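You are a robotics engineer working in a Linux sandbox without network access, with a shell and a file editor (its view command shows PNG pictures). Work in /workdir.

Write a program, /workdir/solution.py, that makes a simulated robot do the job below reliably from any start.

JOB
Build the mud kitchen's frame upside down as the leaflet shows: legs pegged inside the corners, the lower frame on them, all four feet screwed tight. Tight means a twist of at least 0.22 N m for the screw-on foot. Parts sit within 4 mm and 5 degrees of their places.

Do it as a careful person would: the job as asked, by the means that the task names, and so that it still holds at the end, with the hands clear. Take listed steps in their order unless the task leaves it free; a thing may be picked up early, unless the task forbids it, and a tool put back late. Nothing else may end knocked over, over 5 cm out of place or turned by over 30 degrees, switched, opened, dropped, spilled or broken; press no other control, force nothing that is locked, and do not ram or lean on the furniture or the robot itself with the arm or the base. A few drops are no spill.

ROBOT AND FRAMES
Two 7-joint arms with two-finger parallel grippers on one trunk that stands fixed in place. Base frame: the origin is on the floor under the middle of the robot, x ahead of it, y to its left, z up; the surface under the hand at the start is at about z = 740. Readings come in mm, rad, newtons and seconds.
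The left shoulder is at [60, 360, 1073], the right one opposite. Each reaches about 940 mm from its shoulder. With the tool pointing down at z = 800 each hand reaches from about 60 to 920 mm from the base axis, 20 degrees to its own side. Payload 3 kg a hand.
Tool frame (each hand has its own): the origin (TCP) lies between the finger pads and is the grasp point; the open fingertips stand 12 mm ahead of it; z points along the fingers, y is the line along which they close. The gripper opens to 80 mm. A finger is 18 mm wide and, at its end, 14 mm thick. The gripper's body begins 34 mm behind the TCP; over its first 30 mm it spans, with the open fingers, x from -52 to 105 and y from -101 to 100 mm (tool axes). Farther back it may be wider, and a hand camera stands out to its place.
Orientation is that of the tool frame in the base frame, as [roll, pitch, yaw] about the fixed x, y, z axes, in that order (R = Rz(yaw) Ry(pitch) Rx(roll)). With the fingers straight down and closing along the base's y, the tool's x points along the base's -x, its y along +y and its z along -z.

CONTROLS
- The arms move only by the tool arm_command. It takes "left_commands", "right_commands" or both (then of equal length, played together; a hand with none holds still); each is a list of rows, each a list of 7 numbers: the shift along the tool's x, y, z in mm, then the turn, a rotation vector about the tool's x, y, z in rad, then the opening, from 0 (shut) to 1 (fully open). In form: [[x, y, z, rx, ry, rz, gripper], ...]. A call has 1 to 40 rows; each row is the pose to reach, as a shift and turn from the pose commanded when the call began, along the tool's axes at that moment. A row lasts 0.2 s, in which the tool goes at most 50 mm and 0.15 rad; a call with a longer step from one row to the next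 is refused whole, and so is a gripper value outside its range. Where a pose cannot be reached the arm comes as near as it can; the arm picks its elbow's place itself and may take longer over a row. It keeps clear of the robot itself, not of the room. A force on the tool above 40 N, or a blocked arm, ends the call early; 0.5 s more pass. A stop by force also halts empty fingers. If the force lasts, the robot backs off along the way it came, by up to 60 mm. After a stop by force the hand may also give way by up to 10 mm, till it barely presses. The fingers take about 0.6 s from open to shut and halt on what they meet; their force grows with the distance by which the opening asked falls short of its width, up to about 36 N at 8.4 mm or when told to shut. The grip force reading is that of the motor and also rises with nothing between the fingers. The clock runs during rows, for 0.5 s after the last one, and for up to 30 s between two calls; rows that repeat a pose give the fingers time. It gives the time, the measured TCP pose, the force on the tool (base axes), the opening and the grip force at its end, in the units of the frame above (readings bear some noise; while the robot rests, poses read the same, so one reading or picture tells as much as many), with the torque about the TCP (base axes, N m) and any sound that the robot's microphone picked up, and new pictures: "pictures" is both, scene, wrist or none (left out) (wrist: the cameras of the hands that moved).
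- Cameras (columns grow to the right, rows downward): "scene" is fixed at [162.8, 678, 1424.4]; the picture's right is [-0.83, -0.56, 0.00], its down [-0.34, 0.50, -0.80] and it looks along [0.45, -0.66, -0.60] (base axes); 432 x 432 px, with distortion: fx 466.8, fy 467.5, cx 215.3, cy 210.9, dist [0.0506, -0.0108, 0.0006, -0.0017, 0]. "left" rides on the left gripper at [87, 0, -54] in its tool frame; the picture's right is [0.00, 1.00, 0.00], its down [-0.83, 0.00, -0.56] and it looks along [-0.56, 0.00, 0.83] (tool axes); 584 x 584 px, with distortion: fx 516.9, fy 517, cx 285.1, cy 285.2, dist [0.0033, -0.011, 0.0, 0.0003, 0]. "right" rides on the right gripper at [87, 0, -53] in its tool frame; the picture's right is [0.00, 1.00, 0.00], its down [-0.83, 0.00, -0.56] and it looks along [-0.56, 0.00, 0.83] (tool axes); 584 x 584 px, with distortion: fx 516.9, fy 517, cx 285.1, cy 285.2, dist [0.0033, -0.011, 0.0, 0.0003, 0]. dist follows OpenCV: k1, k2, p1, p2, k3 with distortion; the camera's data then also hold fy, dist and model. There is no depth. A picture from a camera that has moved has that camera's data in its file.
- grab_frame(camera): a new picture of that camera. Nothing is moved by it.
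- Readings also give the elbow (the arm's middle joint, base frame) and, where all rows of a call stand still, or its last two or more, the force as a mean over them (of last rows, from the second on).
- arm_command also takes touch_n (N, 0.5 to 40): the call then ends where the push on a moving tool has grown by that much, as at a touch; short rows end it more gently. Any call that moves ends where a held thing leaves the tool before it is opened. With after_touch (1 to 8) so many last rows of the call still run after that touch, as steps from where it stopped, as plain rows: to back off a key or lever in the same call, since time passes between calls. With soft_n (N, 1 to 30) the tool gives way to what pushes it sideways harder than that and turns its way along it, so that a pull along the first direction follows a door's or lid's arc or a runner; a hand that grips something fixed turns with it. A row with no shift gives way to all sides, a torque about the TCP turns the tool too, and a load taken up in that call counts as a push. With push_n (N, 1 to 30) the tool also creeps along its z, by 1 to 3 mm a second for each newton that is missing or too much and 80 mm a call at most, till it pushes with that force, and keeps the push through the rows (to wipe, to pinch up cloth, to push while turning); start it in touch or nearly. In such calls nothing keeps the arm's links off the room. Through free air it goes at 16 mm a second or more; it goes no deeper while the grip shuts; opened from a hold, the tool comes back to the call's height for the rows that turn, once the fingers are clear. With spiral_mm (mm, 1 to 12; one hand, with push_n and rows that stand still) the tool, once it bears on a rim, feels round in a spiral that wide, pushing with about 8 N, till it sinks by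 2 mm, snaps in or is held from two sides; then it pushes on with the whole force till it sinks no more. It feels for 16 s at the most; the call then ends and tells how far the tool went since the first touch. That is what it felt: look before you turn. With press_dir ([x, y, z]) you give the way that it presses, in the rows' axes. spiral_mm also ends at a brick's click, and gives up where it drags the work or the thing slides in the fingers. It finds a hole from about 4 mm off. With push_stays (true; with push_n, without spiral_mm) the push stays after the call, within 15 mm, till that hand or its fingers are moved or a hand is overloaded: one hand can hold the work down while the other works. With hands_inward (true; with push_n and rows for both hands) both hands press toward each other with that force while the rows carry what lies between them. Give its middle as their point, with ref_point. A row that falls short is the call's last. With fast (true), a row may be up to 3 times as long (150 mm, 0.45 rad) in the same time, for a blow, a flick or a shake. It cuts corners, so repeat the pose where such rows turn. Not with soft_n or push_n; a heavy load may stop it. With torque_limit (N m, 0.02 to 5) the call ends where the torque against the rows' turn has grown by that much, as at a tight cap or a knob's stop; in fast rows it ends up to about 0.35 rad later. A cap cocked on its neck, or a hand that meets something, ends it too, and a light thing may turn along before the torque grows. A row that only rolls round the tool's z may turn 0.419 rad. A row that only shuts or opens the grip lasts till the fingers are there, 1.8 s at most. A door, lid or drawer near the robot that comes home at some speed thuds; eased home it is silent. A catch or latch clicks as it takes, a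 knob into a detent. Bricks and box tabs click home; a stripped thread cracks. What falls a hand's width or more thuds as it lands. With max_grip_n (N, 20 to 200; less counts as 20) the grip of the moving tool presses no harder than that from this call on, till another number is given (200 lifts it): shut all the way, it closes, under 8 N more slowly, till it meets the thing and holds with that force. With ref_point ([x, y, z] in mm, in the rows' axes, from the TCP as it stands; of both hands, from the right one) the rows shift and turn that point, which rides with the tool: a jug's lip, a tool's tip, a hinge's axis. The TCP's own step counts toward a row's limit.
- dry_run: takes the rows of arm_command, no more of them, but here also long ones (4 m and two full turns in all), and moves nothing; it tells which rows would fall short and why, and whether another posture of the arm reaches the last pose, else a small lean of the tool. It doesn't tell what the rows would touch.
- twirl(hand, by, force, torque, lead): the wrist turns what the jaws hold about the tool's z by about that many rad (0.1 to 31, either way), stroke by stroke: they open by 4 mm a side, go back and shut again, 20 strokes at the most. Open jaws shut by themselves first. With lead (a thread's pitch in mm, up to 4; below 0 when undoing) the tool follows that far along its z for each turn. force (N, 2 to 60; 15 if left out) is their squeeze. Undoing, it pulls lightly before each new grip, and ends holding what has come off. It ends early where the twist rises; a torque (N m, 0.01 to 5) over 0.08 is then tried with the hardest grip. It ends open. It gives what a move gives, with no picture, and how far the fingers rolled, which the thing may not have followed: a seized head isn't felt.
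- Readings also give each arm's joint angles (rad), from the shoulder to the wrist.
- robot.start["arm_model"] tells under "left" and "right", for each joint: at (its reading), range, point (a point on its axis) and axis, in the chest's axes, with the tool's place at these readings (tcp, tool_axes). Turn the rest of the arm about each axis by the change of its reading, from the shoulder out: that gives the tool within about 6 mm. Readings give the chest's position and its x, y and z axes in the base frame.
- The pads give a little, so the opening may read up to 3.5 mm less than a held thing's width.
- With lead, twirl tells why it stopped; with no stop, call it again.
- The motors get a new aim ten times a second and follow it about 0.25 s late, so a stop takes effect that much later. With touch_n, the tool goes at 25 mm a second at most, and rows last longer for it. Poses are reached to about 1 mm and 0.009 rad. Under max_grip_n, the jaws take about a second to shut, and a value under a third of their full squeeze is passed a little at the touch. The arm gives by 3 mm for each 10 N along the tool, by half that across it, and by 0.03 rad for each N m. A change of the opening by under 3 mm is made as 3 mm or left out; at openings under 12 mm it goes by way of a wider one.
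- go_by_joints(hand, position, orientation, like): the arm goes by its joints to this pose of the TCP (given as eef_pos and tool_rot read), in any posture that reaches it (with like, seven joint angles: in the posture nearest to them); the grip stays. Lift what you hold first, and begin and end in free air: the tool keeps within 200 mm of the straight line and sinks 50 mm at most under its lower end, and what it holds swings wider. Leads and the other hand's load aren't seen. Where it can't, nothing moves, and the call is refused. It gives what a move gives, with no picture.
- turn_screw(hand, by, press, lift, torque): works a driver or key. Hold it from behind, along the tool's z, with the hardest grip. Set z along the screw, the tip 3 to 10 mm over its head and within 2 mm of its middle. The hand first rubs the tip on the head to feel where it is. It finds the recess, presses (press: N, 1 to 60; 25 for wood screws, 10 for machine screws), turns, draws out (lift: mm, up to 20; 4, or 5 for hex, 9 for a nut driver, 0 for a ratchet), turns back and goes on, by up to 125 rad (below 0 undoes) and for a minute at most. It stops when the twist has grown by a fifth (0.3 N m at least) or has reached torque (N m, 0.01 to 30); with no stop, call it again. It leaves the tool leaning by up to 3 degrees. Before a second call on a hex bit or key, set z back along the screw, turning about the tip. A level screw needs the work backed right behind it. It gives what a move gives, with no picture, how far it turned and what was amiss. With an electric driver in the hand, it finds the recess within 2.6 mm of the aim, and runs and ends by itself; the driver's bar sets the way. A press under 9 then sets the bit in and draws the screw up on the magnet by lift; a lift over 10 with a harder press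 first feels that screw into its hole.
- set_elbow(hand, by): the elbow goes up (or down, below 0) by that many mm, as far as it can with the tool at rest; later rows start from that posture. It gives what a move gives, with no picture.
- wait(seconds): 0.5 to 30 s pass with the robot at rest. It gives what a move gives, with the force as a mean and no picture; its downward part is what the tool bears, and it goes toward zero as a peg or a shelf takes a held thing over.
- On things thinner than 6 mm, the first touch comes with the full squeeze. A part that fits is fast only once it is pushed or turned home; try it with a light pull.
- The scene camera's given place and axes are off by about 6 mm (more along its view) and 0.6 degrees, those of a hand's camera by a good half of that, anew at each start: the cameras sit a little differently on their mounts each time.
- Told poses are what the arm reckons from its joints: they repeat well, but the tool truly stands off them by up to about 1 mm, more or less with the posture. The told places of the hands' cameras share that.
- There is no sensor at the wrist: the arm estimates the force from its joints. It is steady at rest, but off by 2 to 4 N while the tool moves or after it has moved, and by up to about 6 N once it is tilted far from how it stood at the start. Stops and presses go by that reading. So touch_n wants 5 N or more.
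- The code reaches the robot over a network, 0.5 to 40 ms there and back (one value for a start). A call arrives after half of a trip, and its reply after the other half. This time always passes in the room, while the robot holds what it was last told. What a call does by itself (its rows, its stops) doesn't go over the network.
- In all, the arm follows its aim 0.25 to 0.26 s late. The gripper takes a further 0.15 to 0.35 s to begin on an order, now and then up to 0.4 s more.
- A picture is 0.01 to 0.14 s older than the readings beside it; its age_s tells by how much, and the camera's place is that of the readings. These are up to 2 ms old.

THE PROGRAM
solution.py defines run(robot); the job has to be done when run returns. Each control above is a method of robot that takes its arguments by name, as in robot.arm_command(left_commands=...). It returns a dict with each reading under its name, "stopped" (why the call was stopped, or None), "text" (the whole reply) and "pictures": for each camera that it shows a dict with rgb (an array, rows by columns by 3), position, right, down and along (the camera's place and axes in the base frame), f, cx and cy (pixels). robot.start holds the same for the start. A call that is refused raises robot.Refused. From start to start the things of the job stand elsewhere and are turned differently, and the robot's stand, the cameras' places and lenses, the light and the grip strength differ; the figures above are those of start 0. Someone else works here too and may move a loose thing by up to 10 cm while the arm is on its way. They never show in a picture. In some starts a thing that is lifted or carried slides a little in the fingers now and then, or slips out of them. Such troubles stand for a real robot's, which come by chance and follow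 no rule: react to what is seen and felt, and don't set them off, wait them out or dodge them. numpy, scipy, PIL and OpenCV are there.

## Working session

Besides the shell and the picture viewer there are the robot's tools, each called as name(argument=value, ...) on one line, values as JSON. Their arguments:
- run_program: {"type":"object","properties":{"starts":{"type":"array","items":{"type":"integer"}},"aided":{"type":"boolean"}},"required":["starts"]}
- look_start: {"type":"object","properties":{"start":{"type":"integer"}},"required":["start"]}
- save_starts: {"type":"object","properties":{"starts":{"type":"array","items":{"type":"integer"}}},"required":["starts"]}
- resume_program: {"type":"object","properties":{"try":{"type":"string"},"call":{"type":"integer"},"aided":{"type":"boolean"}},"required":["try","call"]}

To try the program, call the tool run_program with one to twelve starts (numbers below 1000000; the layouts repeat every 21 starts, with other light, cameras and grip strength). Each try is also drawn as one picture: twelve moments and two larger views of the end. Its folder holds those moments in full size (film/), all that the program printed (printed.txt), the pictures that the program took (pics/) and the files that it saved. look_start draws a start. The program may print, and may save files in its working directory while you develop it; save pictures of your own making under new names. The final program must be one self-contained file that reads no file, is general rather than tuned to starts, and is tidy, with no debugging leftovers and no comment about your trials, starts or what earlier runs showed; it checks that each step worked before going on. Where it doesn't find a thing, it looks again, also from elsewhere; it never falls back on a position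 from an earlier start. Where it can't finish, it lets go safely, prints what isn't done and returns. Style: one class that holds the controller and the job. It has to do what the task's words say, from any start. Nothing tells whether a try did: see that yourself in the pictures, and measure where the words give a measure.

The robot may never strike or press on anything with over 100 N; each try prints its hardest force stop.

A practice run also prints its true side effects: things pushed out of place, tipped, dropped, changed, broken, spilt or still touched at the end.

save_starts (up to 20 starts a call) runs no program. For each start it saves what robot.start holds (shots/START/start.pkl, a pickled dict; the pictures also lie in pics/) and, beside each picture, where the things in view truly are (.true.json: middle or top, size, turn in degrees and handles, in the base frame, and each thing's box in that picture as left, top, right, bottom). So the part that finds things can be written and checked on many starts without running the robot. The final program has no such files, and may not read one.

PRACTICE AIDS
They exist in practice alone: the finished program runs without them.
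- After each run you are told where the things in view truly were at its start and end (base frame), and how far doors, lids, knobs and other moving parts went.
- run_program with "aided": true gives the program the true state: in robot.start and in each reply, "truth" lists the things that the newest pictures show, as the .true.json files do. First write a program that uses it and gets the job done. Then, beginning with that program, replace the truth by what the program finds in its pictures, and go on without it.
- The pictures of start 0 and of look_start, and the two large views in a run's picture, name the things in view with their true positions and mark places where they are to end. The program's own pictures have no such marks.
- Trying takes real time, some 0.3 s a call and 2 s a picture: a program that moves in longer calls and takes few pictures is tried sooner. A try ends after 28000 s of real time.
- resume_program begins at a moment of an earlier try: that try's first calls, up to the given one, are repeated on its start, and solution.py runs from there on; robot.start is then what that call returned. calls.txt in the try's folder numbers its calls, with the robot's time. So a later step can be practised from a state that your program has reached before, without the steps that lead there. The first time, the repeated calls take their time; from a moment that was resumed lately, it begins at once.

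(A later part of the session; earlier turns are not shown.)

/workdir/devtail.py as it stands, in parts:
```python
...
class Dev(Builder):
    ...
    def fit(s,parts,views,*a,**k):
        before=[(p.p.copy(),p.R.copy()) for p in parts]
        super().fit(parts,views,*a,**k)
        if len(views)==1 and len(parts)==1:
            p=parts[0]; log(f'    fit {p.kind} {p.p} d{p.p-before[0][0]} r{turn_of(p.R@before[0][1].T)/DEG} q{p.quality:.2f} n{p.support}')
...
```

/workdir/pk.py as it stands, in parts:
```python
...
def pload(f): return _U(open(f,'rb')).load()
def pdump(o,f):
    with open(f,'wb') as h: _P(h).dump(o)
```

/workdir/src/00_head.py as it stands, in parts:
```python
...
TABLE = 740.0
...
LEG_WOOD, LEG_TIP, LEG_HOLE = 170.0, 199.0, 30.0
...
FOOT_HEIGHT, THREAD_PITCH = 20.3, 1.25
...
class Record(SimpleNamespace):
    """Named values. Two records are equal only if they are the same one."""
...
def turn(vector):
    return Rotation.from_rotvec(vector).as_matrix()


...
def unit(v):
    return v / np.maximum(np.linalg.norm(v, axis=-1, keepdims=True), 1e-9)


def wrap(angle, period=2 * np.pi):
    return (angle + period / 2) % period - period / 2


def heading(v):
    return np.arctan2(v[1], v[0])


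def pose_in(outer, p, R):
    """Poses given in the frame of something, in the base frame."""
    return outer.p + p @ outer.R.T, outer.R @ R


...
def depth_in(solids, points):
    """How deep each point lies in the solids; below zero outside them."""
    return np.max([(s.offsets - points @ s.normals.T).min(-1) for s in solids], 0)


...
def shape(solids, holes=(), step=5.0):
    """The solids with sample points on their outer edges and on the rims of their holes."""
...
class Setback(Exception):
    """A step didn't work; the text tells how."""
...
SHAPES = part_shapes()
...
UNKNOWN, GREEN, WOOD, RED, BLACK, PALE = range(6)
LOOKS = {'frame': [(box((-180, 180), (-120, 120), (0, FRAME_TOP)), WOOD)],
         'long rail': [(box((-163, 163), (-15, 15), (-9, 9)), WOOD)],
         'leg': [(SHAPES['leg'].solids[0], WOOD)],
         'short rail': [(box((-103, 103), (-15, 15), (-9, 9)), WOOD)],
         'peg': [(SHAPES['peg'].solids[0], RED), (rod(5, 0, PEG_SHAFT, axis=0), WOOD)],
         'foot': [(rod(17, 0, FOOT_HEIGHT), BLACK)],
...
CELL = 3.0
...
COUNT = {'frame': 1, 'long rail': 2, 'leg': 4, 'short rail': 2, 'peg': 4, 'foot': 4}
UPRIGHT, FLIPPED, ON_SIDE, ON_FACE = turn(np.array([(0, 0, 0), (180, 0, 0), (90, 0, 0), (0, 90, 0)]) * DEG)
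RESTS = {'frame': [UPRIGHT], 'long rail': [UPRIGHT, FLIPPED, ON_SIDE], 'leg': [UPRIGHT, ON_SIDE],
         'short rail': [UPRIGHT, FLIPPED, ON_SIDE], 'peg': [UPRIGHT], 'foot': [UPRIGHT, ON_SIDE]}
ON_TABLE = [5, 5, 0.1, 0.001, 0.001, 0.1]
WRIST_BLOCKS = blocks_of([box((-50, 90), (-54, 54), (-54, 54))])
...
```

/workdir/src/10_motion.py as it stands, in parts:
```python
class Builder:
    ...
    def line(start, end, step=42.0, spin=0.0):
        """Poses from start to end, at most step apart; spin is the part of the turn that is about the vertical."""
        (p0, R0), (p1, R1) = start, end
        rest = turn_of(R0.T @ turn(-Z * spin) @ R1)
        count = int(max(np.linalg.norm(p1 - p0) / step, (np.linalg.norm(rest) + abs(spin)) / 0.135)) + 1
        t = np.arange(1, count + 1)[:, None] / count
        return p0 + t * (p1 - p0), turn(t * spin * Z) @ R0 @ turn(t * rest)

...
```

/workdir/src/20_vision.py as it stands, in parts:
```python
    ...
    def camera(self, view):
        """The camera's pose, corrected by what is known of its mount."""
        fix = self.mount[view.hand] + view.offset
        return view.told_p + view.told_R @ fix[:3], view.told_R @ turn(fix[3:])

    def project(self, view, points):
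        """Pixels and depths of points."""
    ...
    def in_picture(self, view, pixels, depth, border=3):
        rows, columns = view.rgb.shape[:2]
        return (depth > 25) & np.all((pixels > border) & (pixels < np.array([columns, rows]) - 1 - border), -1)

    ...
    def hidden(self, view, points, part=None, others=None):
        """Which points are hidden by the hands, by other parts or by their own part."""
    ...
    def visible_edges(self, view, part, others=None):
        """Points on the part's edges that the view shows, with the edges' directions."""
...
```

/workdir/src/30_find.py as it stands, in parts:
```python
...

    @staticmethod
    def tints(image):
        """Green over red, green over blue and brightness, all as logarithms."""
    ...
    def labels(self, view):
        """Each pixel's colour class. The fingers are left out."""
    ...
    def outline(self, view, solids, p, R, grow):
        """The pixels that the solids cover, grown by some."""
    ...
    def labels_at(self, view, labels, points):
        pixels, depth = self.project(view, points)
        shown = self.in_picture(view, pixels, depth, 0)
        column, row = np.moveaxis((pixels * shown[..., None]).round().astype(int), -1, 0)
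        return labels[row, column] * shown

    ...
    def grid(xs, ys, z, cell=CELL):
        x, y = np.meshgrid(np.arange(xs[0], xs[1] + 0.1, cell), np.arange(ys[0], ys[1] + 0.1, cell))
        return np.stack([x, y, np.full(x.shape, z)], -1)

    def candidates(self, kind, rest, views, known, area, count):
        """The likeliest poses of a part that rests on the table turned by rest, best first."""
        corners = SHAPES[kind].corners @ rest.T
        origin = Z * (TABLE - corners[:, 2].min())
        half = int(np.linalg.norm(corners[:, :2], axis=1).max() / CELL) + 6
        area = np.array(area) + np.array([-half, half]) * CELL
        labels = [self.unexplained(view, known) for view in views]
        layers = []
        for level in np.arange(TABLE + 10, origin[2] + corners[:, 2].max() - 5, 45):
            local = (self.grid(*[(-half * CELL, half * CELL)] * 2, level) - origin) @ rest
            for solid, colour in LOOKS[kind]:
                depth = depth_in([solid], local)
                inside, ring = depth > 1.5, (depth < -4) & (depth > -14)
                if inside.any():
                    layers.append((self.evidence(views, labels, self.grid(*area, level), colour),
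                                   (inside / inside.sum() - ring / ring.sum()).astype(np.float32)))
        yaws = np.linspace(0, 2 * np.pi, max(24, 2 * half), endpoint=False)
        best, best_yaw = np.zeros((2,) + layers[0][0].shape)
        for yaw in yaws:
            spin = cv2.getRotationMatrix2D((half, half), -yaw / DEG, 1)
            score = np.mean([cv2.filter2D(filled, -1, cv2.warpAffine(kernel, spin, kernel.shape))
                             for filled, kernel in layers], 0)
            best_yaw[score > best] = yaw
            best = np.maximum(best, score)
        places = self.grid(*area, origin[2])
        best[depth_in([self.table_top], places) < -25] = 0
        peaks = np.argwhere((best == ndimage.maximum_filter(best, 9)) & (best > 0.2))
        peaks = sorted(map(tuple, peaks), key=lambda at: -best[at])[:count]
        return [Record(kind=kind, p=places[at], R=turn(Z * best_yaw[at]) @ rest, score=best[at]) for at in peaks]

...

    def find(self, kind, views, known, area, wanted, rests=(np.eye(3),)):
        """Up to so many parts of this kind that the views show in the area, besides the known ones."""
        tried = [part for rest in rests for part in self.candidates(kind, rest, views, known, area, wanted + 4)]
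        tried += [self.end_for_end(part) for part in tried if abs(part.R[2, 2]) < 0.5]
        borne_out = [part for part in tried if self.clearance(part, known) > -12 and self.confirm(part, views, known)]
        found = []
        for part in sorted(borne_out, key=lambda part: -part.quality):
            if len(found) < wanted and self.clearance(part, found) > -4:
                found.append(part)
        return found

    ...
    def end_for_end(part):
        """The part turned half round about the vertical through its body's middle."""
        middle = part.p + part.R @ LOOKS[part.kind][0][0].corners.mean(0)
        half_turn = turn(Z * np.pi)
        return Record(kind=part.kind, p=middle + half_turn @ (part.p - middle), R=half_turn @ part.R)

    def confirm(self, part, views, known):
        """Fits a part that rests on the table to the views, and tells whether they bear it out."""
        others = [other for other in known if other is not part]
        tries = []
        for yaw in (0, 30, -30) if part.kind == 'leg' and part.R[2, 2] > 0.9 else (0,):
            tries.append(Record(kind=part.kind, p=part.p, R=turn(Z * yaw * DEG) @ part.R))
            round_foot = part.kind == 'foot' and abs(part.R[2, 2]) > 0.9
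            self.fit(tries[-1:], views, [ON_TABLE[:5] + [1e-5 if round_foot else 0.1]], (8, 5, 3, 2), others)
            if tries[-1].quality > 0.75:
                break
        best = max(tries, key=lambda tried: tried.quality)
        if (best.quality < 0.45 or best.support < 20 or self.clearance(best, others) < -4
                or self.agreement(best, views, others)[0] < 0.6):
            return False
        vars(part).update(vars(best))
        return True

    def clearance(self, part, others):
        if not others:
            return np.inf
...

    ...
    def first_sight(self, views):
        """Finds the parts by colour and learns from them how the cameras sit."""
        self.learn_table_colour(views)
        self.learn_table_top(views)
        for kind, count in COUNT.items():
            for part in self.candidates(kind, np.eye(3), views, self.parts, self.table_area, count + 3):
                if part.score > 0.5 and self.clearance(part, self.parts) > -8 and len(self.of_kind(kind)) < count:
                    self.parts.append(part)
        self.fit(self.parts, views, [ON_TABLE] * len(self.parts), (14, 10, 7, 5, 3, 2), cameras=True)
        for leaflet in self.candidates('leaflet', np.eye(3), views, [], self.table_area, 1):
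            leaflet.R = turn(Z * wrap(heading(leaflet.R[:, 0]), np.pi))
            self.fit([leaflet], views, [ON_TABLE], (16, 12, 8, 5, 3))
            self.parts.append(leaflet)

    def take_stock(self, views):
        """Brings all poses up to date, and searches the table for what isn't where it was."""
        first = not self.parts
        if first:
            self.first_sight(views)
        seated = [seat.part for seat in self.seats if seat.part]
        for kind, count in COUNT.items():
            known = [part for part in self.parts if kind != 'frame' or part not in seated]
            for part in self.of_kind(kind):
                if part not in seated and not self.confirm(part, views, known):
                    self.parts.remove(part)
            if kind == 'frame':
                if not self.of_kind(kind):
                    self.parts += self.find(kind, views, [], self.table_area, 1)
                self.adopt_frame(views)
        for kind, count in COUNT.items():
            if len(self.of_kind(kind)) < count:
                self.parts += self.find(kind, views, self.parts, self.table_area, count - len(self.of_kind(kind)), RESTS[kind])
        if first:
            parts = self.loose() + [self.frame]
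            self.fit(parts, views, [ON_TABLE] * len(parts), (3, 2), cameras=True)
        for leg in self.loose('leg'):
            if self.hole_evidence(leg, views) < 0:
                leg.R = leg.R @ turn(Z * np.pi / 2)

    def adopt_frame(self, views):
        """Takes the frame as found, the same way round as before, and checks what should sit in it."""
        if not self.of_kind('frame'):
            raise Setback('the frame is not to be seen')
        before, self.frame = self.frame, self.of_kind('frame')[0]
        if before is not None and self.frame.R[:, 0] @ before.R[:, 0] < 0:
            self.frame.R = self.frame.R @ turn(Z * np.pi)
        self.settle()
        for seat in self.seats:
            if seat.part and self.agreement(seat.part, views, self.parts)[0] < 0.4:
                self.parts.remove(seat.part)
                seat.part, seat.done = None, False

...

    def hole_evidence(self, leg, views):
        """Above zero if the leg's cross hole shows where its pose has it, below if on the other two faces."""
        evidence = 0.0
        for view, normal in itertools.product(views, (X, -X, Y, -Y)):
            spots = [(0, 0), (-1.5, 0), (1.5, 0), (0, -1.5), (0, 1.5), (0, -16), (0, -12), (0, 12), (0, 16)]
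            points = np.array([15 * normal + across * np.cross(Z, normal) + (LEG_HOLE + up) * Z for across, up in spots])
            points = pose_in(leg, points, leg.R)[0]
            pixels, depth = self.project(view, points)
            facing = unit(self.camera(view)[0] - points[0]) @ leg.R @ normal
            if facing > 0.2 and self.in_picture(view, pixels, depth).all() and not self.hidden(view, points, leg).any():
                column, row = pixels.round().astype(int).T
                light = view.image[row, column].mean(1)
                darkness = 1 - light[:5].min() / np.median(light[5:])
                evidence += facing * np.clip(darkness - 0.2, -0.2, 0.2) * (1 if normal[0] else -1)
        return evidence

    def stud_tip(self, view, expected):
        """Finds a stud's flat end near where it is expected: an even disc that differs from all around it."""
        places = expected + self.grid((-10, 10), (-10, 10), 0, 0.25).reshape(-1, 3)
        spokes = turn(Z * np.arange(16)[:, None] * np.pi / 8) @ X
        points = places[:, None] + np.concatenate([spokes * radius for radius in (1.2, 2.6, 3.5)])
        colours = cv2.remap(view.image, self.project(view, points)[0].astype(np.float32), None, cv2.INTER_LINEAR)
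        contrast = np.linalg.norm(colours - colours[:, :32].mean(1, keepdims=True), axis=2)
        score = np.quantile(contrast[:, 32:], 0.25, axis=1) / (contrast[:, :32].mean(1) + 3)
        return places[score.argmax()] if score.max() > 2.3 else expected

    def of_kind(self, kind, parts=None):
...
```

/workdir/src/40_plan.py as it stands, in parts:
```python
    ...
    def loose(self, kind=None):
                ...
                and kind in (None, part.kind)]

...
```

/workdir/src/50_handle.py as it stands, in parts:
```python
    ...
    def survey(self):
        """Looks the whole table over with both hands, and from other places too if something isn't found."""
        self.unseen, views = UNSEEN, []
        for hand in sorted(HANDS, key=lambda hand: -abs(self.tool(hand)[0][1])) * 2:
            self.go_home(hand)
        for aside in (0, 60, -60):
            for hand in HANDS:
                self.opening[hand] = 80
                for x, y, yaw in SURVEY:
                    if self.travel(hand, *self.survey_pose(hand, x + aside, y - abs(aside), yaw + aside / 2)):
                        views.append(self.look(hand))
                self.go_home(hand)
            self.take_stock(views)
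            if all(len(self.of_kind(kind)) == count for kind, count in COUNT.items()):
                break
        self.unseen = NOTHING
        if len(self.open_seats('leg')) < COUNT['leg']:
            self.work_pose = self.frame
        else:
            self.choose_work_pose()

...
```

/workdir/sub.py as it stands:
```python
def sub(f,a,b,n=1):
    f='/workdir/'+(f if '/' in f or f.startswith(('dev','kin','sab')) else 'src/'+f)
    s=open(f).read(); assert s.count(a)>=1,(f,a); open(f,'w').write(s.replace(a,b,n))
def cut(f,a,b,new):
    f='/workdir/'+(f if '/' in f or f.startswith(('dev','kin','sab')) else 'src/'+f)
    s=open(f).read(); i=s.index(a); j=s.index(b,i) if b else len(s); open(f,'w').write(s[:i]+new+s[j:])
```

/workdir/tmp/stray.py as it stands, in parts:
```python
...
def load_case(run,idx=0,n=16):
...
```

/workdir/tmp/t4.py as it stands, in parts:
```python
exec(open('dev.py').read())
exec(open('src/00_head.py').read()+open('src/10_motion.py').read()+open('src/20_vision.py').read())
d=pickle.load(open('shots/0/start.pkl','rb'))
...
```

```bash
cd /workdir; cat > tmp/p1.py <<'E'
exec(open('/workdir/tmp/stray.py').read())
def strange_lines(self, view, known):
    """The picture's straight edges along wood that the known parts don't account for, as pairs of pixels."""
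    ends = cv2.createLineSegmentDetector().detect(cv2.cvtColor(view.rgb, cv2.COLOR_RGB2GRAY))[0].reshape(-1, 2, 2)
    open_ = cv2.dilate((self.labels(view) == WOOD).astype(np.uint8), np.ones((7, 7)))
    for part in known:
        if part.kind == 'leaflet':
            open_[self.outline(view, SHAPES['leaflet'].solids, part.p, part.R, 0)] = 0
        else:
            points, tangents = self.visible_edges(view, part)
            dashes = self.project(view, part.p + (points[:, None] + tangents[:, None] * [[-4], [4]]) @ part.R.T)[0]
            cv2.polylines(open_, dashes.round().astype(np.int32), False, 0, 4)
    along = ends[:, :1] + (ends[:, 1:] - ends[:, :1]) * np.linspace(0.1, 0.9, 9, dtype=np.float32)[:, None]
    return ends[cv2.remap(open_, along, None, cv2.INTER_NEAREST).mean(1) > 0.6]
def straight_edges(self, views, known):
    charts, fans = [], []
    for view in views:
        ends = strange_lines(self,view,known)
        chart = np.full(view.rgb.shape[:2], 9, np.float32)
        ends=ends[np.argsort(np.linalg.norm(ends[:,1]-ends[:,0],axis=1))]
        for a, b in ends:
            cv2.line(chart, a.round().astype(int), b.round().astype(int), float(heading(b - a) % np.pi), 2)
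        ends = ends[np.linalg.norm(ends[:, 1] - ends[:, 0], axis=1) > 40]
        eye, R = self.camera(view)
        rays = np.concatenate([(ends - view.lens[2:]) / view.lens[:2], np.ones_like(ends[..., :1])], -1) @ R.T
        charts.append(chart); fans.append((eye, rays))
    edges = []
    for (eye, rays), (other_eye, other_rays) in itertools.permutations(fans, 2):
        normals = unit(np.cross(other_rays[:, 0], other_rays[:, 1]))
        ends = eye + rays * ((normals @ (other_eye - eye))[:, None, None] / (rays @ normals.T).transpose(2,0,1))[..., None]
        seen=unit(ends.mean(2)-other_eye); u=unit(other_rays)
        between=(np.cross(u[:,None,0],seen)*np.cross(seen,u[:,None,1])).sum(-1)>0
        ends=ends[between]
        length = np.linalg.norm(ends[:, 1] - ends[:, 0], axis=1)
        edges.append(ends[(length>50)&(length < 340) & (ends[..., 2].min(1) > TABLE + 7) & (ends[..., 2].max(1) < TABLE + 230)])
    edges=np.concatenate(edges); n0=len(edges)
    middle=edges.mean(1)
    free=depth_in([self.table_top],middle)>0
    for part in known: free&=depth_in(SHAPES[part.kind].solids,(middle-part.p)@part.R)<-5
    edges=edges[free]
    pts=edges[:,:1]+(edges[:,1:]-edges[:,:1])*np.linspace(.1,.9,7)[:,None]
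    score=votes(self,views,charts,pts,unit(edges[:,1:]-edges[:,:1])).sum(1)*np.linalg.norm(edges[:,1]-edges[:,0],axis=1)**.5
    print(n0,len(edges))
    out=[]
    for i in np.argsort(-score)[:400]:
        e=edges[i]
        if all(np.linalg.norm(np.cross(e-o[0],unit(o[1]-o[0])),axis=1).max()>8 for o,_ in out): out.append((e,score[i]))
    return out[:10],charts
def votes(self,views,charts,points,tangents):
    total=0
    for view,chart in zip(views,charts):
        along=self.project(view,points+tangents)[0]-self.project(view,points)[0]
        seen=self.labels_at(view,chart+1,points)-1
        total=total+((np.abs(wrap(seen-np.arctan2(along[...,1],along[...,0]),np.pi))<.08)&(seen>=0)&(seen<4))
    return total
def stock(r):
    import os
    j,views=load_case(r); f=f'/workdir/tmp/stock{r}.pkl'
    if os.path.exists(f): j.parts=pload(f)
    else: j.take_stock(views); pdump(j.parts,f)
    return j,views
if __name__=='__main__':
  for r in sys.argv[1:]:
    j,views=stock(r); t=time.time()
    if r.endswith('43'): j.parts=[p for p in j.parts if not(p.kind=='leg' and p.R[2,2]<.9)]
    print(r,len(views),[k for k,c in COUNT.items() if len(j.of_kind(k))<c]); t=time.time()
    out,charts=straight_edges(j,views,j.parts); print('%.1f'%(time.time()-t))
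    for e,s in out: print('  ',e.round().ravel(),round(s))
    ims=[]
    for v,c in list(zip(views,charts))[::3]:
        im=v.rgb[:,:,::-1].copy(); im[c<4]=(255,0,0); ims.append(cv2.resize(im,(430,430),interpolation=cv2.INTER_AREA))
    grid(ims,'/workdir/tmp/a.png',3)
E
python3 tmp/p1.py 29_start42 29_start46 29_start43
```

```text
29_start42 16 ['leg', 'short rail', 'foot']
1227 956
1.4
   [ 728. -200.  756.  751. -324.  755.] 618
   [468.  14. 764. 622.  60. 756.] 570
   [614.  88. 764. 453.  40. 770.] 518
   [ 642. -167.  755.  616.  -24.  755.] 458
   [ 721. -194.  771.  745. -309.  764.] 369
   [ 664. -132.  764.  653.  -69.  763.] 368
   [ 738. -303.  776.  721. -200.  771.] 368
   [ 642. -164.  763.  616.  -24.  760.] 358
   [ 740. -302.  763.  722. -201.  763.] 355
   [ 746. -324.  760.  658. -224.  911.] 354
29_start46 16 ['leg', 'peg']
1989 1520
1.0
   [ 722. -136.  857.  849.  -96.  769.] 530
   [ 716. -107.  862.  851.  -65.  770.] 481
   [724. -92. 759. 573. -96. 759.] 479
   [603. -15. 754. 715. -13. 756.] 465
   [831. -65. 748. 757. -89. 798.] 442
   [579. -86. 797. 687. -84. 796.] 425
   [579. -19. 771. 711. -15. 769.] 380
   [ 819.  -90.  796.  720. -125.  864.] 369
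   [577. -83. 816. 688. -80. 816.] 368
   [587. -89. 785. 696. -86. 785.] 366
29_start43 16 ['leg', 'short rail', 'foot']
2335 1927
1.3
   [623. -64. 818. 742.  47. 778.] 870
   [722.  72. 778. 599. -45. 819.] 687
   [ 691. -202.  770.  492. -122.  767.] 586
   [ 526. -156.  769.  657. -208.  769.] 546
   [694.  41. 755. 626. -21. 779.] 515
   [637. -59. 791. 722.  26. 758.] 504
   [631. -60. 812. 739.  53. 784.] 503
   [882.  27. 775. 791.  26. 774.] 498
   [618. -61. 811. 730.  53. 765.] 489
   [618. -41. 826. 726.  69. 782.] 481
```

View /workdir/tmp/a.png

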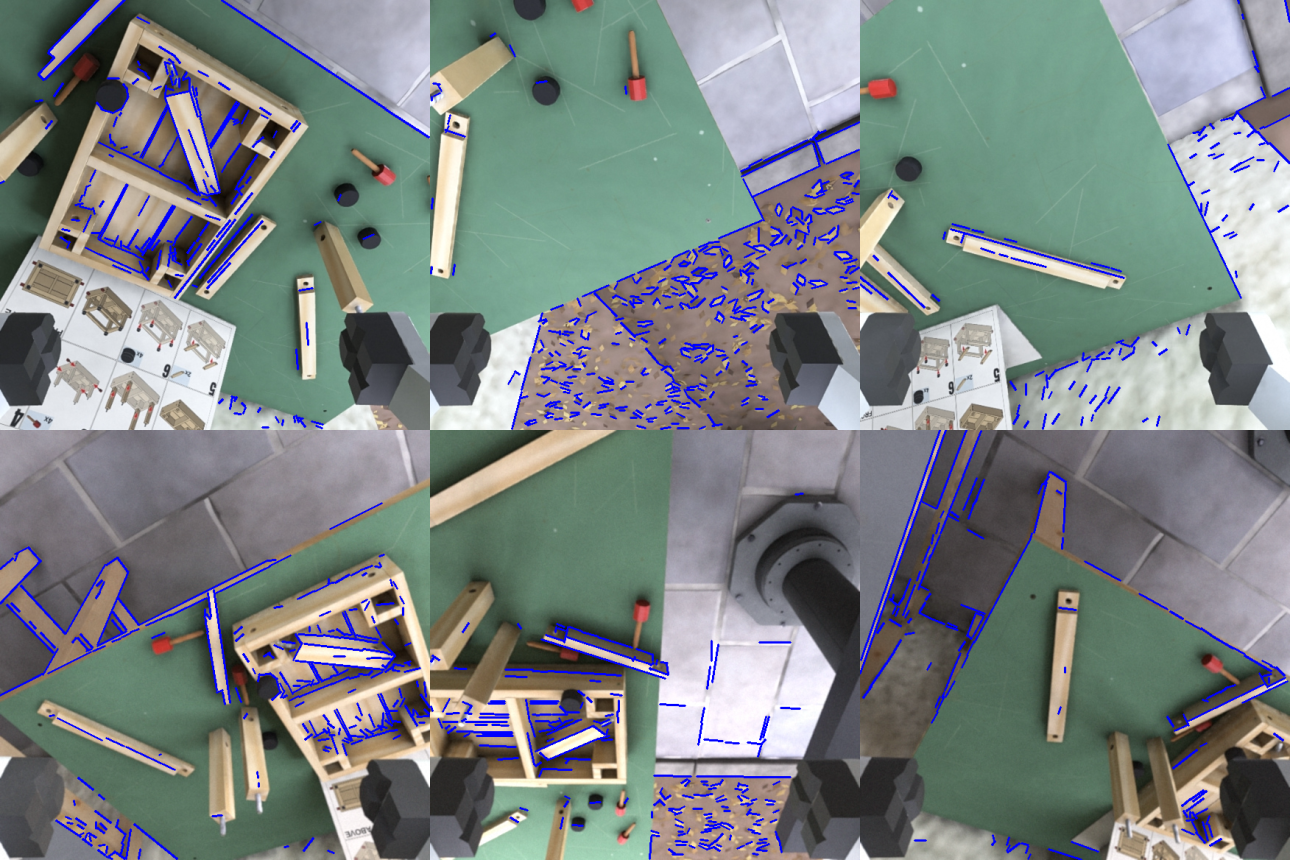

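```bash
cd /workdir; python3 - <<'E'
from sub import *
f='30_find.py'
cut(f,"    def find(self, kind","    @staticmethod\n    def end_for_end",'''    def resting(self, kind, views, known):
        """Parts of this kind that the views show resting on the table, besides the known ones."""
        count = COUNT[kind] - len(self.of_kind(kind)) + 4
        tried = [part for rest in RESTS[kind] for part in self.candidates(kind, rest, views, known, count)]
        tried += [self.end_for_end(part) for part in tried if abs(part.R[2, 2]) < 0.5 and kind != 'foot']
        return [part for part in tried if self.clearance(part, known) > -12 and self.confirm(part, views, known)]

''')
sub(f,'def candidates(self, kind, rest, views, known, area, count):','def candidates(self, kind, rest, views, known, count):')
sub(f,'area = np.array(area) + np.array([-half, half]) * CELL','area = np.array(self.table_area) + np.array([-half, half]) * CELL')
sub(f,'views, self.parts, self.table_area, count + 3)','views, self.parts, count + 3)')
sub(f,"views, [], self.table_area, 1):\n            leaflet.R","views, [], 1):\n            leaflet.R")
sub(f,'''    def confirm(self, part, views, known):
        """Fits a part that rests on the table to the views, and tells whether they bear it out."""''','''    def strange_lines(self, view):
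        """The ends of the picture's straight edges along wood that no known part accounts for."""
        ends = cv2.createLineSegmentDetector().detect(cv2.cvtColor(view.rgb, cv2.COLOR_RGB2GRAY))[0].reshape(-1, 2, 2)
        strange = cv2.dilate((self.labels(view) == WOOD).astype(np.uint8), np.ones((7, 7)))
        for part in self.parts:
            if part.kind == 'leaflet':
                strange[self.outline(view, SHAPES[part.kind].solids, part.p, part.R, 0)] = 0
            points, tangents = self.visible_edges(view, part)
            dashes = self.project(view, part.p + (points[:, None] + tangents[:, None] * [[-4], [4]]) @ part.R.T)[0]
            cv2.polylines(strange, dashes.round().astype(np.int32), False, 0, 4)
        return ends[cv2.remap(strange, along(ends).astype(np.float32), None, cv2.INTER_NEAREST).mean(1) > 0.6]

    def on_lines(self, views, charts, points, tangents):
        """The share of the views in which each point lies on a charted line of its own direction."""
        hits, shown = 0, 4
        for view, chart in zip(views, charts):
            ahead = self.project(view, points + tangents)[0] - self.project(view, points)[0]
            seen = self.labels_at(view, chart, points)
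            hits += (seen > 1) & (np.abs(wrap(seen - np.arctan2(ahead[..., 1], ahead[..., 0]), np.pi)) < 0.08)
            shown += seen > 0
        return hits / shown

    def strange_edges(self, views):
        """The clearest straight edges in space that no known part accounts for, and each view's chart of such lines."""
        charts, fans, edges, distinct = [], [], [], []
        for view in views:
            ends, (eye, R) = self.strange_lines(view), self.camera(view)
            charts.append(np.ones(view.rgb.shape[:2], np.float32))
            for a, b in ends:
                cv2.line(charts[-1], a.round().astype(int), b.round().astype(int), float(heading(b - a) + 2 * np.pi), 2)
            ends = (ends[np.linalg.norm(ends[:, 1] - ends[:, 0], axis=1) > 40] - view.lens[2:]) / view.lens[:2]
            fans.append((eye, unit(np.concatenate([ends, np.ones_like(ends[..., :1])], -1) @ R.T)))
        for (eye, rays), (other_eye, bounds) in itertools.permutations(fans, 2):
            planes = np.cross(bounds[:, 0], bounds[:, 1])
            ends = eye + rays * (planes @ (other_eye - eye) / (rays @ planes.T)).transpose(2, 0, 1)[..., None]
            sight = ends.mean(2) - other_eye
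            ends = ends[(np.cross(bounds[:, None, 0], sight) * np.cross(sight, bounds[:, None, 1])).sum(-1) > 0]
            edges.append(ends[np.all((ends[..., 2] > TABLE + 7) & (ends[..., 2] < TABLE + 230), 1)])
        edges = np.concatenate(edges)
        middles, lengths = edges.mean(1), np.linalg.norm(edges[:, 1] - edges[:, 0], axis=1)
        within = np.max([depth_in(SHAPES[part.kind].solids, (middles - part.p) @ part.R) for part in self.parts], 0)
        kept = (lengths > 50) & (lengths < 340) & (within < -5) & (depth_in([self.table_top], middles) > 0)
        edges, lengths = edges[kept], lengths[kept]
        support = self.on_lines(views, charts, along(edges), unit(edges[:, 1:] - edges[:, :1])).sum(1) * np.sqrt(lengths)
        for edge in edges[np.argsort(-support)[:400]]:
            if all(np.linalg.norm(np.cross(edge - a, unit(b - a)), axis=1).max() > 8 for a, b in distinct):
                distinct.append(edge)
        return distinct[:12], charts

    def leaning(self, kinds, views):
        """Legs and rails of these kinds that the views show in any pose, also on top of other things."""
        edges, charts = self.strange_edges(views) if kinds else ([], [])
        found = []
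        for kind in kinds:
            body, (points, tangents) = LOOKS[kind][0][0].corners, SHAPES[kind].samples[::2, :2].transpose(1, 0, 2)
            tried = []
            for edge, way, rest, side, end in itertools.product(edges, (1, -1), LYING[kind], (1, -1), (1, 0, -1)):
                run = way * (edge[1] - edge[0])
                across = unit(np.cross(Z, run))
                axes, half = np.c_[unit(run), across, np.cross(unit(run), across)], np.ptp(body @ rest.T, axis=0) / 2
                middle = edge.mean(0) - axes @ (end * (half[0] - np.linalg.norm(run) / 2), side * half[1], half[2])
                tried.append(Record(kind=kind, p=middle - axes @ rest @ body.mean(0), R=axes @ rest))
            if tried:
                support = self.on_lines(views, charts, np.array([points @ part.R.T + part.p for part in tried]),
                                        np.array([tangents @ part.R.T for part in tried])).sum(1)
                found += [tried[i] for i in np.argsort(-support)[:16]]
        return [part for part in found if self.confirm(part, views, self.parts, ANYHOW) and part.quality > 0.6]

    def confirm(self, part, views, known, spread=ON_TABLE):
        """Fits a resting part to the views, and tells whether they bear it out."""''')
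sub(f,"[ON_TABLE[:5] + [1e-5 if round_foot else 0.1]]","[spread[:5] + [1e-5 if round_foot else 0.1]]")
cut(f,"            if kind == 'frame':\n                if not self.of_kind(kind):","    def adopt_frame",'''            if kind == 'frame':
                self.adopt_frame(views)
        found = [part for kind in self.missing() for part in self.resting(kind, views, self.parts)]
        found += self.leaning([kind for kind in self.missing() if kind in LYING], views)
        for part in sorted(found, key=lambda part: -part.quality):
            if part.kind in self.missing() and self.clearance(part, self.parts) > -4:
                self.parts.append(part)
        if first:
            parts = self.loose() + [self.frame]
            self.fit(parts, views, [ON_TABLE] * len(parts), (3, 2), cameras=True)
        for part in self.loose('leg') + self.loose('foot'):
            self.orient(part, views)

    def missing(self):
        return [kind for kind, count in COUNT.items() if len(self.of_kind(kind)) < count]

''')
sub(f,'''        if not self.of_kind('frame'):
            raise Setback('the frame is not to be seen')
''','''        if not self.of_kind('frame'):
            self.parts += sorted(self.resting('frame', views, []), key=lambda frame: frame.quality)[-1:]
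        if not self.of_kind('frame'):
            raise Setback('the frame is not to be seen')
''')
cut(f,"    def hole_evidence(","    def stud_tip",'''    def orient(self, part, views):
        """Turns a leg's or a foot's pose so that its hole is on the faces where the views show one."""
        if part.kind == 'leg':
            holes = [self.hole_evidence(part, views, 15 * face + LEG_HOLE * Z, face, Z) for face in (X, -X, Y, -Y)]
            if sum(holes[2:]) > sum(holes[:2]):
                part.R = part.R @ turn(Z * np.pi / 2)
        elif self.hole_evidence(part, views, FOOT_HEIGHT * Z, Z, X) > self.hole_evidence(part, views, 0 * Z, -Z, X):
            part.p, part.R = pose_in(part, FOOT_HEIGHT * Z, FLIPPED)

    def hole_evidence(self, part, views, centre, normal, beside):
        """Above zero if the views show a dark spot at this point of a part's face, below if they show none."""
        spots = np.array([(0, 0), (-1.5, 0), (1.5, 0), (0, -1.5), (0, 1.5), (0, -13), (0, -10), (0, 10), (0, 13)])
        points = pose_in(part, centre + spots @ [np.cross(beside, normal), beside], part.R)[0]
        evidence = 0.0
        for view in views:
            pixels, depth = self.project(view, points)
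            facing = unit(self.camera(view)[0] - points[0]) @ part.R @ normal
            if facing > 0.2 and self.in_picture(view, pixels, depth).all() and not self.hidden(view, points, part).any():
                column, row = pixels.round().astype(int).T
                light = view.image[row, column].mean(1)
                darkness = 1 - light[:5].min() / max(np.median(light[5:]), 1)
                evidence += facing * np.clip(darkness - 0.2, -0.2, 0.2)
        return evidence

''')
sub('50_handle.py',"if all(len(self.of_kind(kind)) == count for kind, count in COUNT.items()):","if not self.missing():")
h='00_head.py'
sub(h,"def pose_in(",'''def along(lines):
    """Points spread along each of the lines, which are given by their ends."""
    return lines[:, :1] + (lines[:, 1:] - lines[:, :1]) * np.linspace(0.1, 0.9, 8)[:, None]


def pose_in(''')
sub(h,"ON_TABLE = [5, 5, 0.1, 0.001, 0.001, 0.1]","LYING = {'leg': [ON_FACE], 'long rail': RESTS['long rail'], 'short rail': RESTS['short rail']}\nON_TABLE, ANYHOW = [5, 5, 0.1, 0.001, 0.001, 0.1], [6, 6, 6, 0.15, 0.15, 0.15]")
E
grep -n "along" src/*.py | head -30
cat > tmp/p2.py <<'E'
exec(open('/workdir/tmp/stray.py').read())
for r in sys.argv[1:]:
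    r,*o=r.split(':')
    j,views=load_case(r,o[0] if o and o[0] else 0,int(o[1]) if len(o)>1 else 16); t=time.time(); old=list(j.parts)
    lean=j.leaning
    def L(k,v):
        t0=time.time(); f=lean(k,v); print('   leaning',k,'%.0fs'%(time.time()-t0),[(p.kind[:2],round(p.quality,2)) for p in f]); return f
    j.leaning=L
    j.take_stock(views); print(r,len(views),'%.0fs'%(time.time()-t),'missing',j.missing())
    for p in j.loose():
        if p not in old or p.R[2,2]<.99: print('    ',p.kind,(p.p+p.R@LOOKS[p.kind][0][0].corners.mean(0)).round(),'tilt %.0f'%np.degrees(np.arccos(p.R[2,2].clip(-1,1))),p.R[2],'q%.2f'%p.quality,p.support)
E
(python3 tmp/p2.py 29_start42 29_start46 29_start43 29_start45 29_start47 29_start42::48 > tmp/o1.txt 2>&1 &  python3 tmp/p2.py 29_start48 29_start49 29_start50 29_start51 29_start52 29_start53 > tmp/o2.txt 2>&1; wait); cat tmp/o1.txt tmp/o2.txt
```

```text
src/00_head.py:64:def along(lines):
src/00_head.py:65:    """Points spread along each of the lines, which are given by their ends."""
src/00_head.py:80:    """A convex solid: a counter-clockwise outline drawn out along an axis."""
src/00_head.py:84:    along = np.roll(outline, -1, 0) - outline
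src/00_head.py:85:    normals = np.vstack([unit(np.c_[along[:, 1], -along[:, 0], np.zeros(count)]), -Z, Z])
src/10_motion.py:36:        """Keeps a reply's readings, and lets what the hands hold ride along."""
src/10_motion.py:132:        for shape_blocks, along in ((WRIST_BLOCKS, posture.out), (FOREARM_BLOCKS, posture.forearm)):
src/10_motion.py:133:            blocks.append(blocks_at(shape_blocks, posture.wrist, np.stack([along, inward, np.cross(along, inward)], -1)))
src/20_vision.py:5:        axes = np.array([picture['right'], picture['down'], picture['along']], float).T
src/20_vision.py:101:        along = unit(self.project(view, world + tangents @ part.R.T * 0.5)[0] - pixels)
src/20_vision.py:102:        across = along[:, ::-1] * (1, -1)
src/20_vision.py:110:            where = (pixels + shift * along)[:, None] + across[:, None] * steps[:, None]
src/30_find.py:124:        """The ends of the picture's straight edges along wood that no known part accounts for."""
src/30_find.py:133:        return ends[cv2.remap(strange, along(ends).astype(np.float32), None, cv2.INTER_NEAREST).mean(1) > 0.6]
src/30_find.py:166:        support = self.on_lines(views, charts, along(edges), unit(edges[:, 1:] - edges[:, :1])).sum(1) * np.sqrt(lengths)
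src/40_plan.py:61:        """Frame poses along its way to the goal, lifted over the flat parts."""
src/50_handle.py:139:        """Opens the fingers and draws them away along their own axis."""
src/60_job.py:135:        along, outward = self.frame.R @ seat.R[:, 0], self.frame.R @ unit(seat.p * (1, 1, 0))
src/60_job.py:137:            place = (start + reach * side * along + abs(side) * outward)[:2]
   leaning ['leg', 'short rail'] 8s []
29_start42 16 27s missing ['leg', 'short rail', 'foot']
     peg [ 426. -389.  751.] tilt 0 [ 0. -0.  1.] q0.68 647
     peg [596. 109. 751.] tilt 0 [-0. -0.  1.] q0.53 914
   leaning ['leg', 'short rail'] 8s [('le', np.float64(0.87)), ('sh', np.float64(0.82)), ('sh', np.float64(0.82)), ('sh', np.float64(0.83)), ('sh', np.float64(0.83)), ('sh', np.float64(0.83)), ('sh', np.float64(0.83)), ('sh', np.float64(0.82)), ('sh', np.float64(0.82)), ('sh', np.float64(0.83)), ('sh', np.float64(0.83))]
29_start46 16 29s missing []
     leg [ 778. -101.  801.] tilt 57 [-0.82 -0.15  0.55] q0.87 1673
     short rail [ 548. -299.  761.] tilt 11 [0.16 0.11 0.98] q0.83 1256
     peg [ 465. -263.  751.] tilt 0 [-0. -0.  1.] q0.69 644
     foot [519. 122. 750.] tilt 180 [ 0. -0. -1.] q0.60 332
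     peg [ 498. -272.  751.] tilt 0 [-0. -0.  1.] q0.52 568
   leaning ['leg', 'short rail'] 9s [('le', np.float64(0.87)), ('le', np.float64(0.87)), ('le', np.float64(0.87)), ('le', np.float64(0.87)), ('le', np.float64(0.87)), ('le', np.float64(0.87)), ('le', np.float64(0.87)), ('le', np.float64(0.87)), ('sh', np.float64(0.79)), ('sh', np.float64(0.8)), ('sh', np.float64(0.8))]
29_start43 16 31s missing ['foot']
     leg [669.  -0. 784.] tilt 77 [0.   0.97 0.23] q0.87 1641
     short rail [ 596. -174.  755.] tilt 90 [-0.  1. -0.] q0.81 1342
     peg [ 545. -245.  751.] tilt 0 [ 0. -0.  1.] q0.78 1121
     peg [ 660. -165.  751.] tilt 0 [ 0. -0.  1.] q0.75 983
   leaning ['leg', 'short rail'] 8s [('le', np.float64(0.65)), ('le', np.float64(0.61)), ('le', np.float64(0.65)), ('le', np.float64(0.65)), ('le', np.float64(0.65)), ('le', np.float64(0.64)), ('le', np.float64(0.63)), ('le', np.float64(0.64)), ('sh', np.float64(0.82)), ('sh', np.float64(0.82)), ('sh', np.float64(0.82)), ('sh', np.float64(0.82)), ('sh', np.float64(0.83)), ('sh', np.float64(0.83)), ('sh', np.float64(0.82)), ('sh', np.float64(0.82))]
29_start45 16 30s missing []
     leg [ 566. -516.  825.] tilt 0 [-0.  0.  1.] q0.84 670
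     foot [1130. -277.  750.] tilt 180 [-0.  0. -1.] q0.83 175
     short rail [548. 289. 749.] tilt 1 [0.   0.02 1.  ] q0.83 1265
     peg [438. 216. 751.] tilt 0 [0. 0. 1.] q0.70 733
   leaning ['long rail', 'leg'] 11s [('le', np.float64(0.91)), ('le', np.float64(0.73)), ('le', np.float64(0.73)), ('le', np.float64(0.73)), ('le', np.float64(0.91)), ('le', np.float64(0.73)), ('le', np.float64(0.91)), ('le', np.float64(0.91)), ('le', np.float64(0.91)), ('le', np.float64(0.73)), ('le', np.float64(0.73)), ('le', np.float64(0.91)), ('le', np.float64(0.65)), ('le', np.float64(0.62)), ('le', np.float64(0.61))]
29_start47 16 36s missing ['long rail', 'leg']
     foot [ 826. -101.  750.] tilt 0 [-0. -0.  1.] q0.92 648
     foot [751. 163. 757.] tilt 90 [-0. -1.  0.] q0.91 198
     leg [681. 325. 743.] tilt 90 [-0.01  1.    0.  ] q0.65 1158
     peg [824. -37. 751.] tilt 0 [-0.  0.  1.] q0.45 841
   leaning ['leg', 'short rail'] 21s [('le', np.float64(0.68)), ('le', np.float64(0.68)), ('le', np.float64(0.67))]
29_start42 46 64s missing ['short rail', 'foot']
     peg [ 426. -389.  751.] tilt 0 [0. 0. 1.] q0.70 1831
     leg [ 678. -515.  766.] tilt 83 [-0.04  0.99  0.12] q0.68 1828
     peg [596. 110. 751.] tilt 0 [-0. -0.  1.] q0.51 2646
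   leaning ['long rail', 'leg'] 9s [('lo', np.float64(0.9)), ('lo', np.float64(0.9)), ('lo', np.float64(0.9)), ('lo', np.float64(0.9)), ('lo', np.float64(0.9)), ('lo', np.float64(0.9)), ('lo', np.float64(0.9)), ('lo', np.float64(0.9)), ('lo', np.float64(0.9)), ('lo', np.float64(0.9)), ('lo', np.float64(0.9)), ('lo', np.float64(0.9)), ('le', np.float64(0.84)), ('le', np.float64(0.84)), ('le', np.float64(0.75)), ('le', np.float64(0.68)), ('le', np.float64(0.74)), ('le', np.float64(0.85)), ('le', np.float64(0.85)), ('le', np.float64(0.68)), ('le', np.float64(0.84)), ('le', np.float64(0.75)), ('le', np.float64(0.86)), ('le', np.float64(0.68)), ('le', np.float64(0.84)), ('le', np.float64(0.75)), ('le', np.float64(0.74))]
29_start48 16 34s missing ['peg']
     long rail [ 801. -395.  749.] tilt 180 [ 0. -0. -1.] q0.90 2292
     foot [ 657. -210.  750.] tilt 0 [-0. -0.  1.] q0.89 510
     leg [892. 391. 755.] tilt 90 [-0.  1. -0.] q0.87 1388
     leg [ 582. -437.  756.] tilt 90 [-1.  0.  0.] q0.86 1273
     peg [ 662. -272.  751.] tilt 0 [ 0. -0.  1.] q0.72 1185
   leaning ['long rail', 'leg'] 8s [('lo', np.float64(0.73)), ('lo', np.float64(0.72)), ('lo', np.float64(0.72)), ('lo', np.float64(0.7))]
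29_start49 16 33s missing []
     long rail [ 522. -443.  755.] tilt 90 [ 0.    1.   -0.01] q0.73 1571
     leg [606. 367. 825.] tilt 0 [0. 0. 1.] q0.71 1051
     peg [ 657. -297.  751.] tilt 0 [0. 0. 1.] q0.71 1096
     foot [773. 303. 757.] tilt 90 [ 0.  1. -0.] q0.68 485
   leaning ['leg'] 6s [('le', np.float64(0.64)), ('le', np.float64(0.63)), ('le', np.float64(0.63))]
29_start50 16 22s missing ['peg']
     foot [ 758. -231.  757.] tilt 90 [0. 1. 0.] q0.89 596
     peg [455. 290. 751.] tilt 0 [-0. -0.  1.] q0.80 733
     leg [616. 303. 825.] tilt 0 [-0. -0.  1.] q0.76 1176
   leaning ['leg', 'short rail'] 8s [('le', np.float64(0.88)), ('le', np.float64(0.67)), ('le', np.float64(0.67)), ('le', np.float64(0.88)), ('le', np.float64(0.88)), ('le', np.float64(0.67)), ('le', np.float64(0.88)), ('le', np.float64(0.67)), ('le', np.float64(0.67)), ('le', np.float64(0.88)), ('le', np.float64(0.67)), ('le', np.float64(0.88)), ('le', np.float64(0.88)), ('le', np.float64(0.68)), ('sh', np.float64(0.82)), ('sh', np.float64(0.82)), ('sh', np.float64(0.81)), ('sh', np.float64(0.81)), ('sh', np.float64(0.81)), ('sh', np.float64(0.81))]
29_start51 16 29s missing ['peg', 'foot']
     leg [946. 232. 755.] tilt 90 [ 0.  1. -0.] q0.89 1285
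     short rail [ 479. -436.  749.] tilt 1 [0.   0.02 1.  ] q0.82 911
   leaning ['long rail', 'leg'] 8s []
29_start52 16 32s missing ['peg']
     leg [551. 447. 825.] tilt 0 [0. 0. 1.] q0.88 982
     long rail [ 602. -655.  755.] tilt 90 [ 0.  1. -0.] q0.81 793
     foot [ 753. -681.  757.] tilt 90 [ 0. -1. -0.] q0.56 169
   leaning ['long rail', 'leg'] 9s [('lo', np.float64(0.85)), ('lo', np.float64(0.85)), ('lo', np.float64(0.86)), ('lo', np.float64(0.85)), ('lo', np.float64(0.86)), ('le', np.float64(0.78)), ('le', np.float64(0.67)), ('le', np.float64(0.77)), ('le', np.float64(0.67)), ('le', np.float64(0.78)), ('le', np.float64(0.67)), ('le', np.float64(0.67)), ('le', np.float64(0.77))]
29_start53 16 34s missing []
     leg [713. 126. 755.] tilt 90 [-0.  1. -0.] q0.86 1078
     long rail [530. 421. 754.] tilt 90 [0. 1. 0.] q0.86 1905
     peg [ 459. -345.  751.] tilt 0 [-0.  0.  1.] q0.77 792
     foot [ 729. -474.  750.] tilt 180 [-0. -0. -1.] q0.66 368
```

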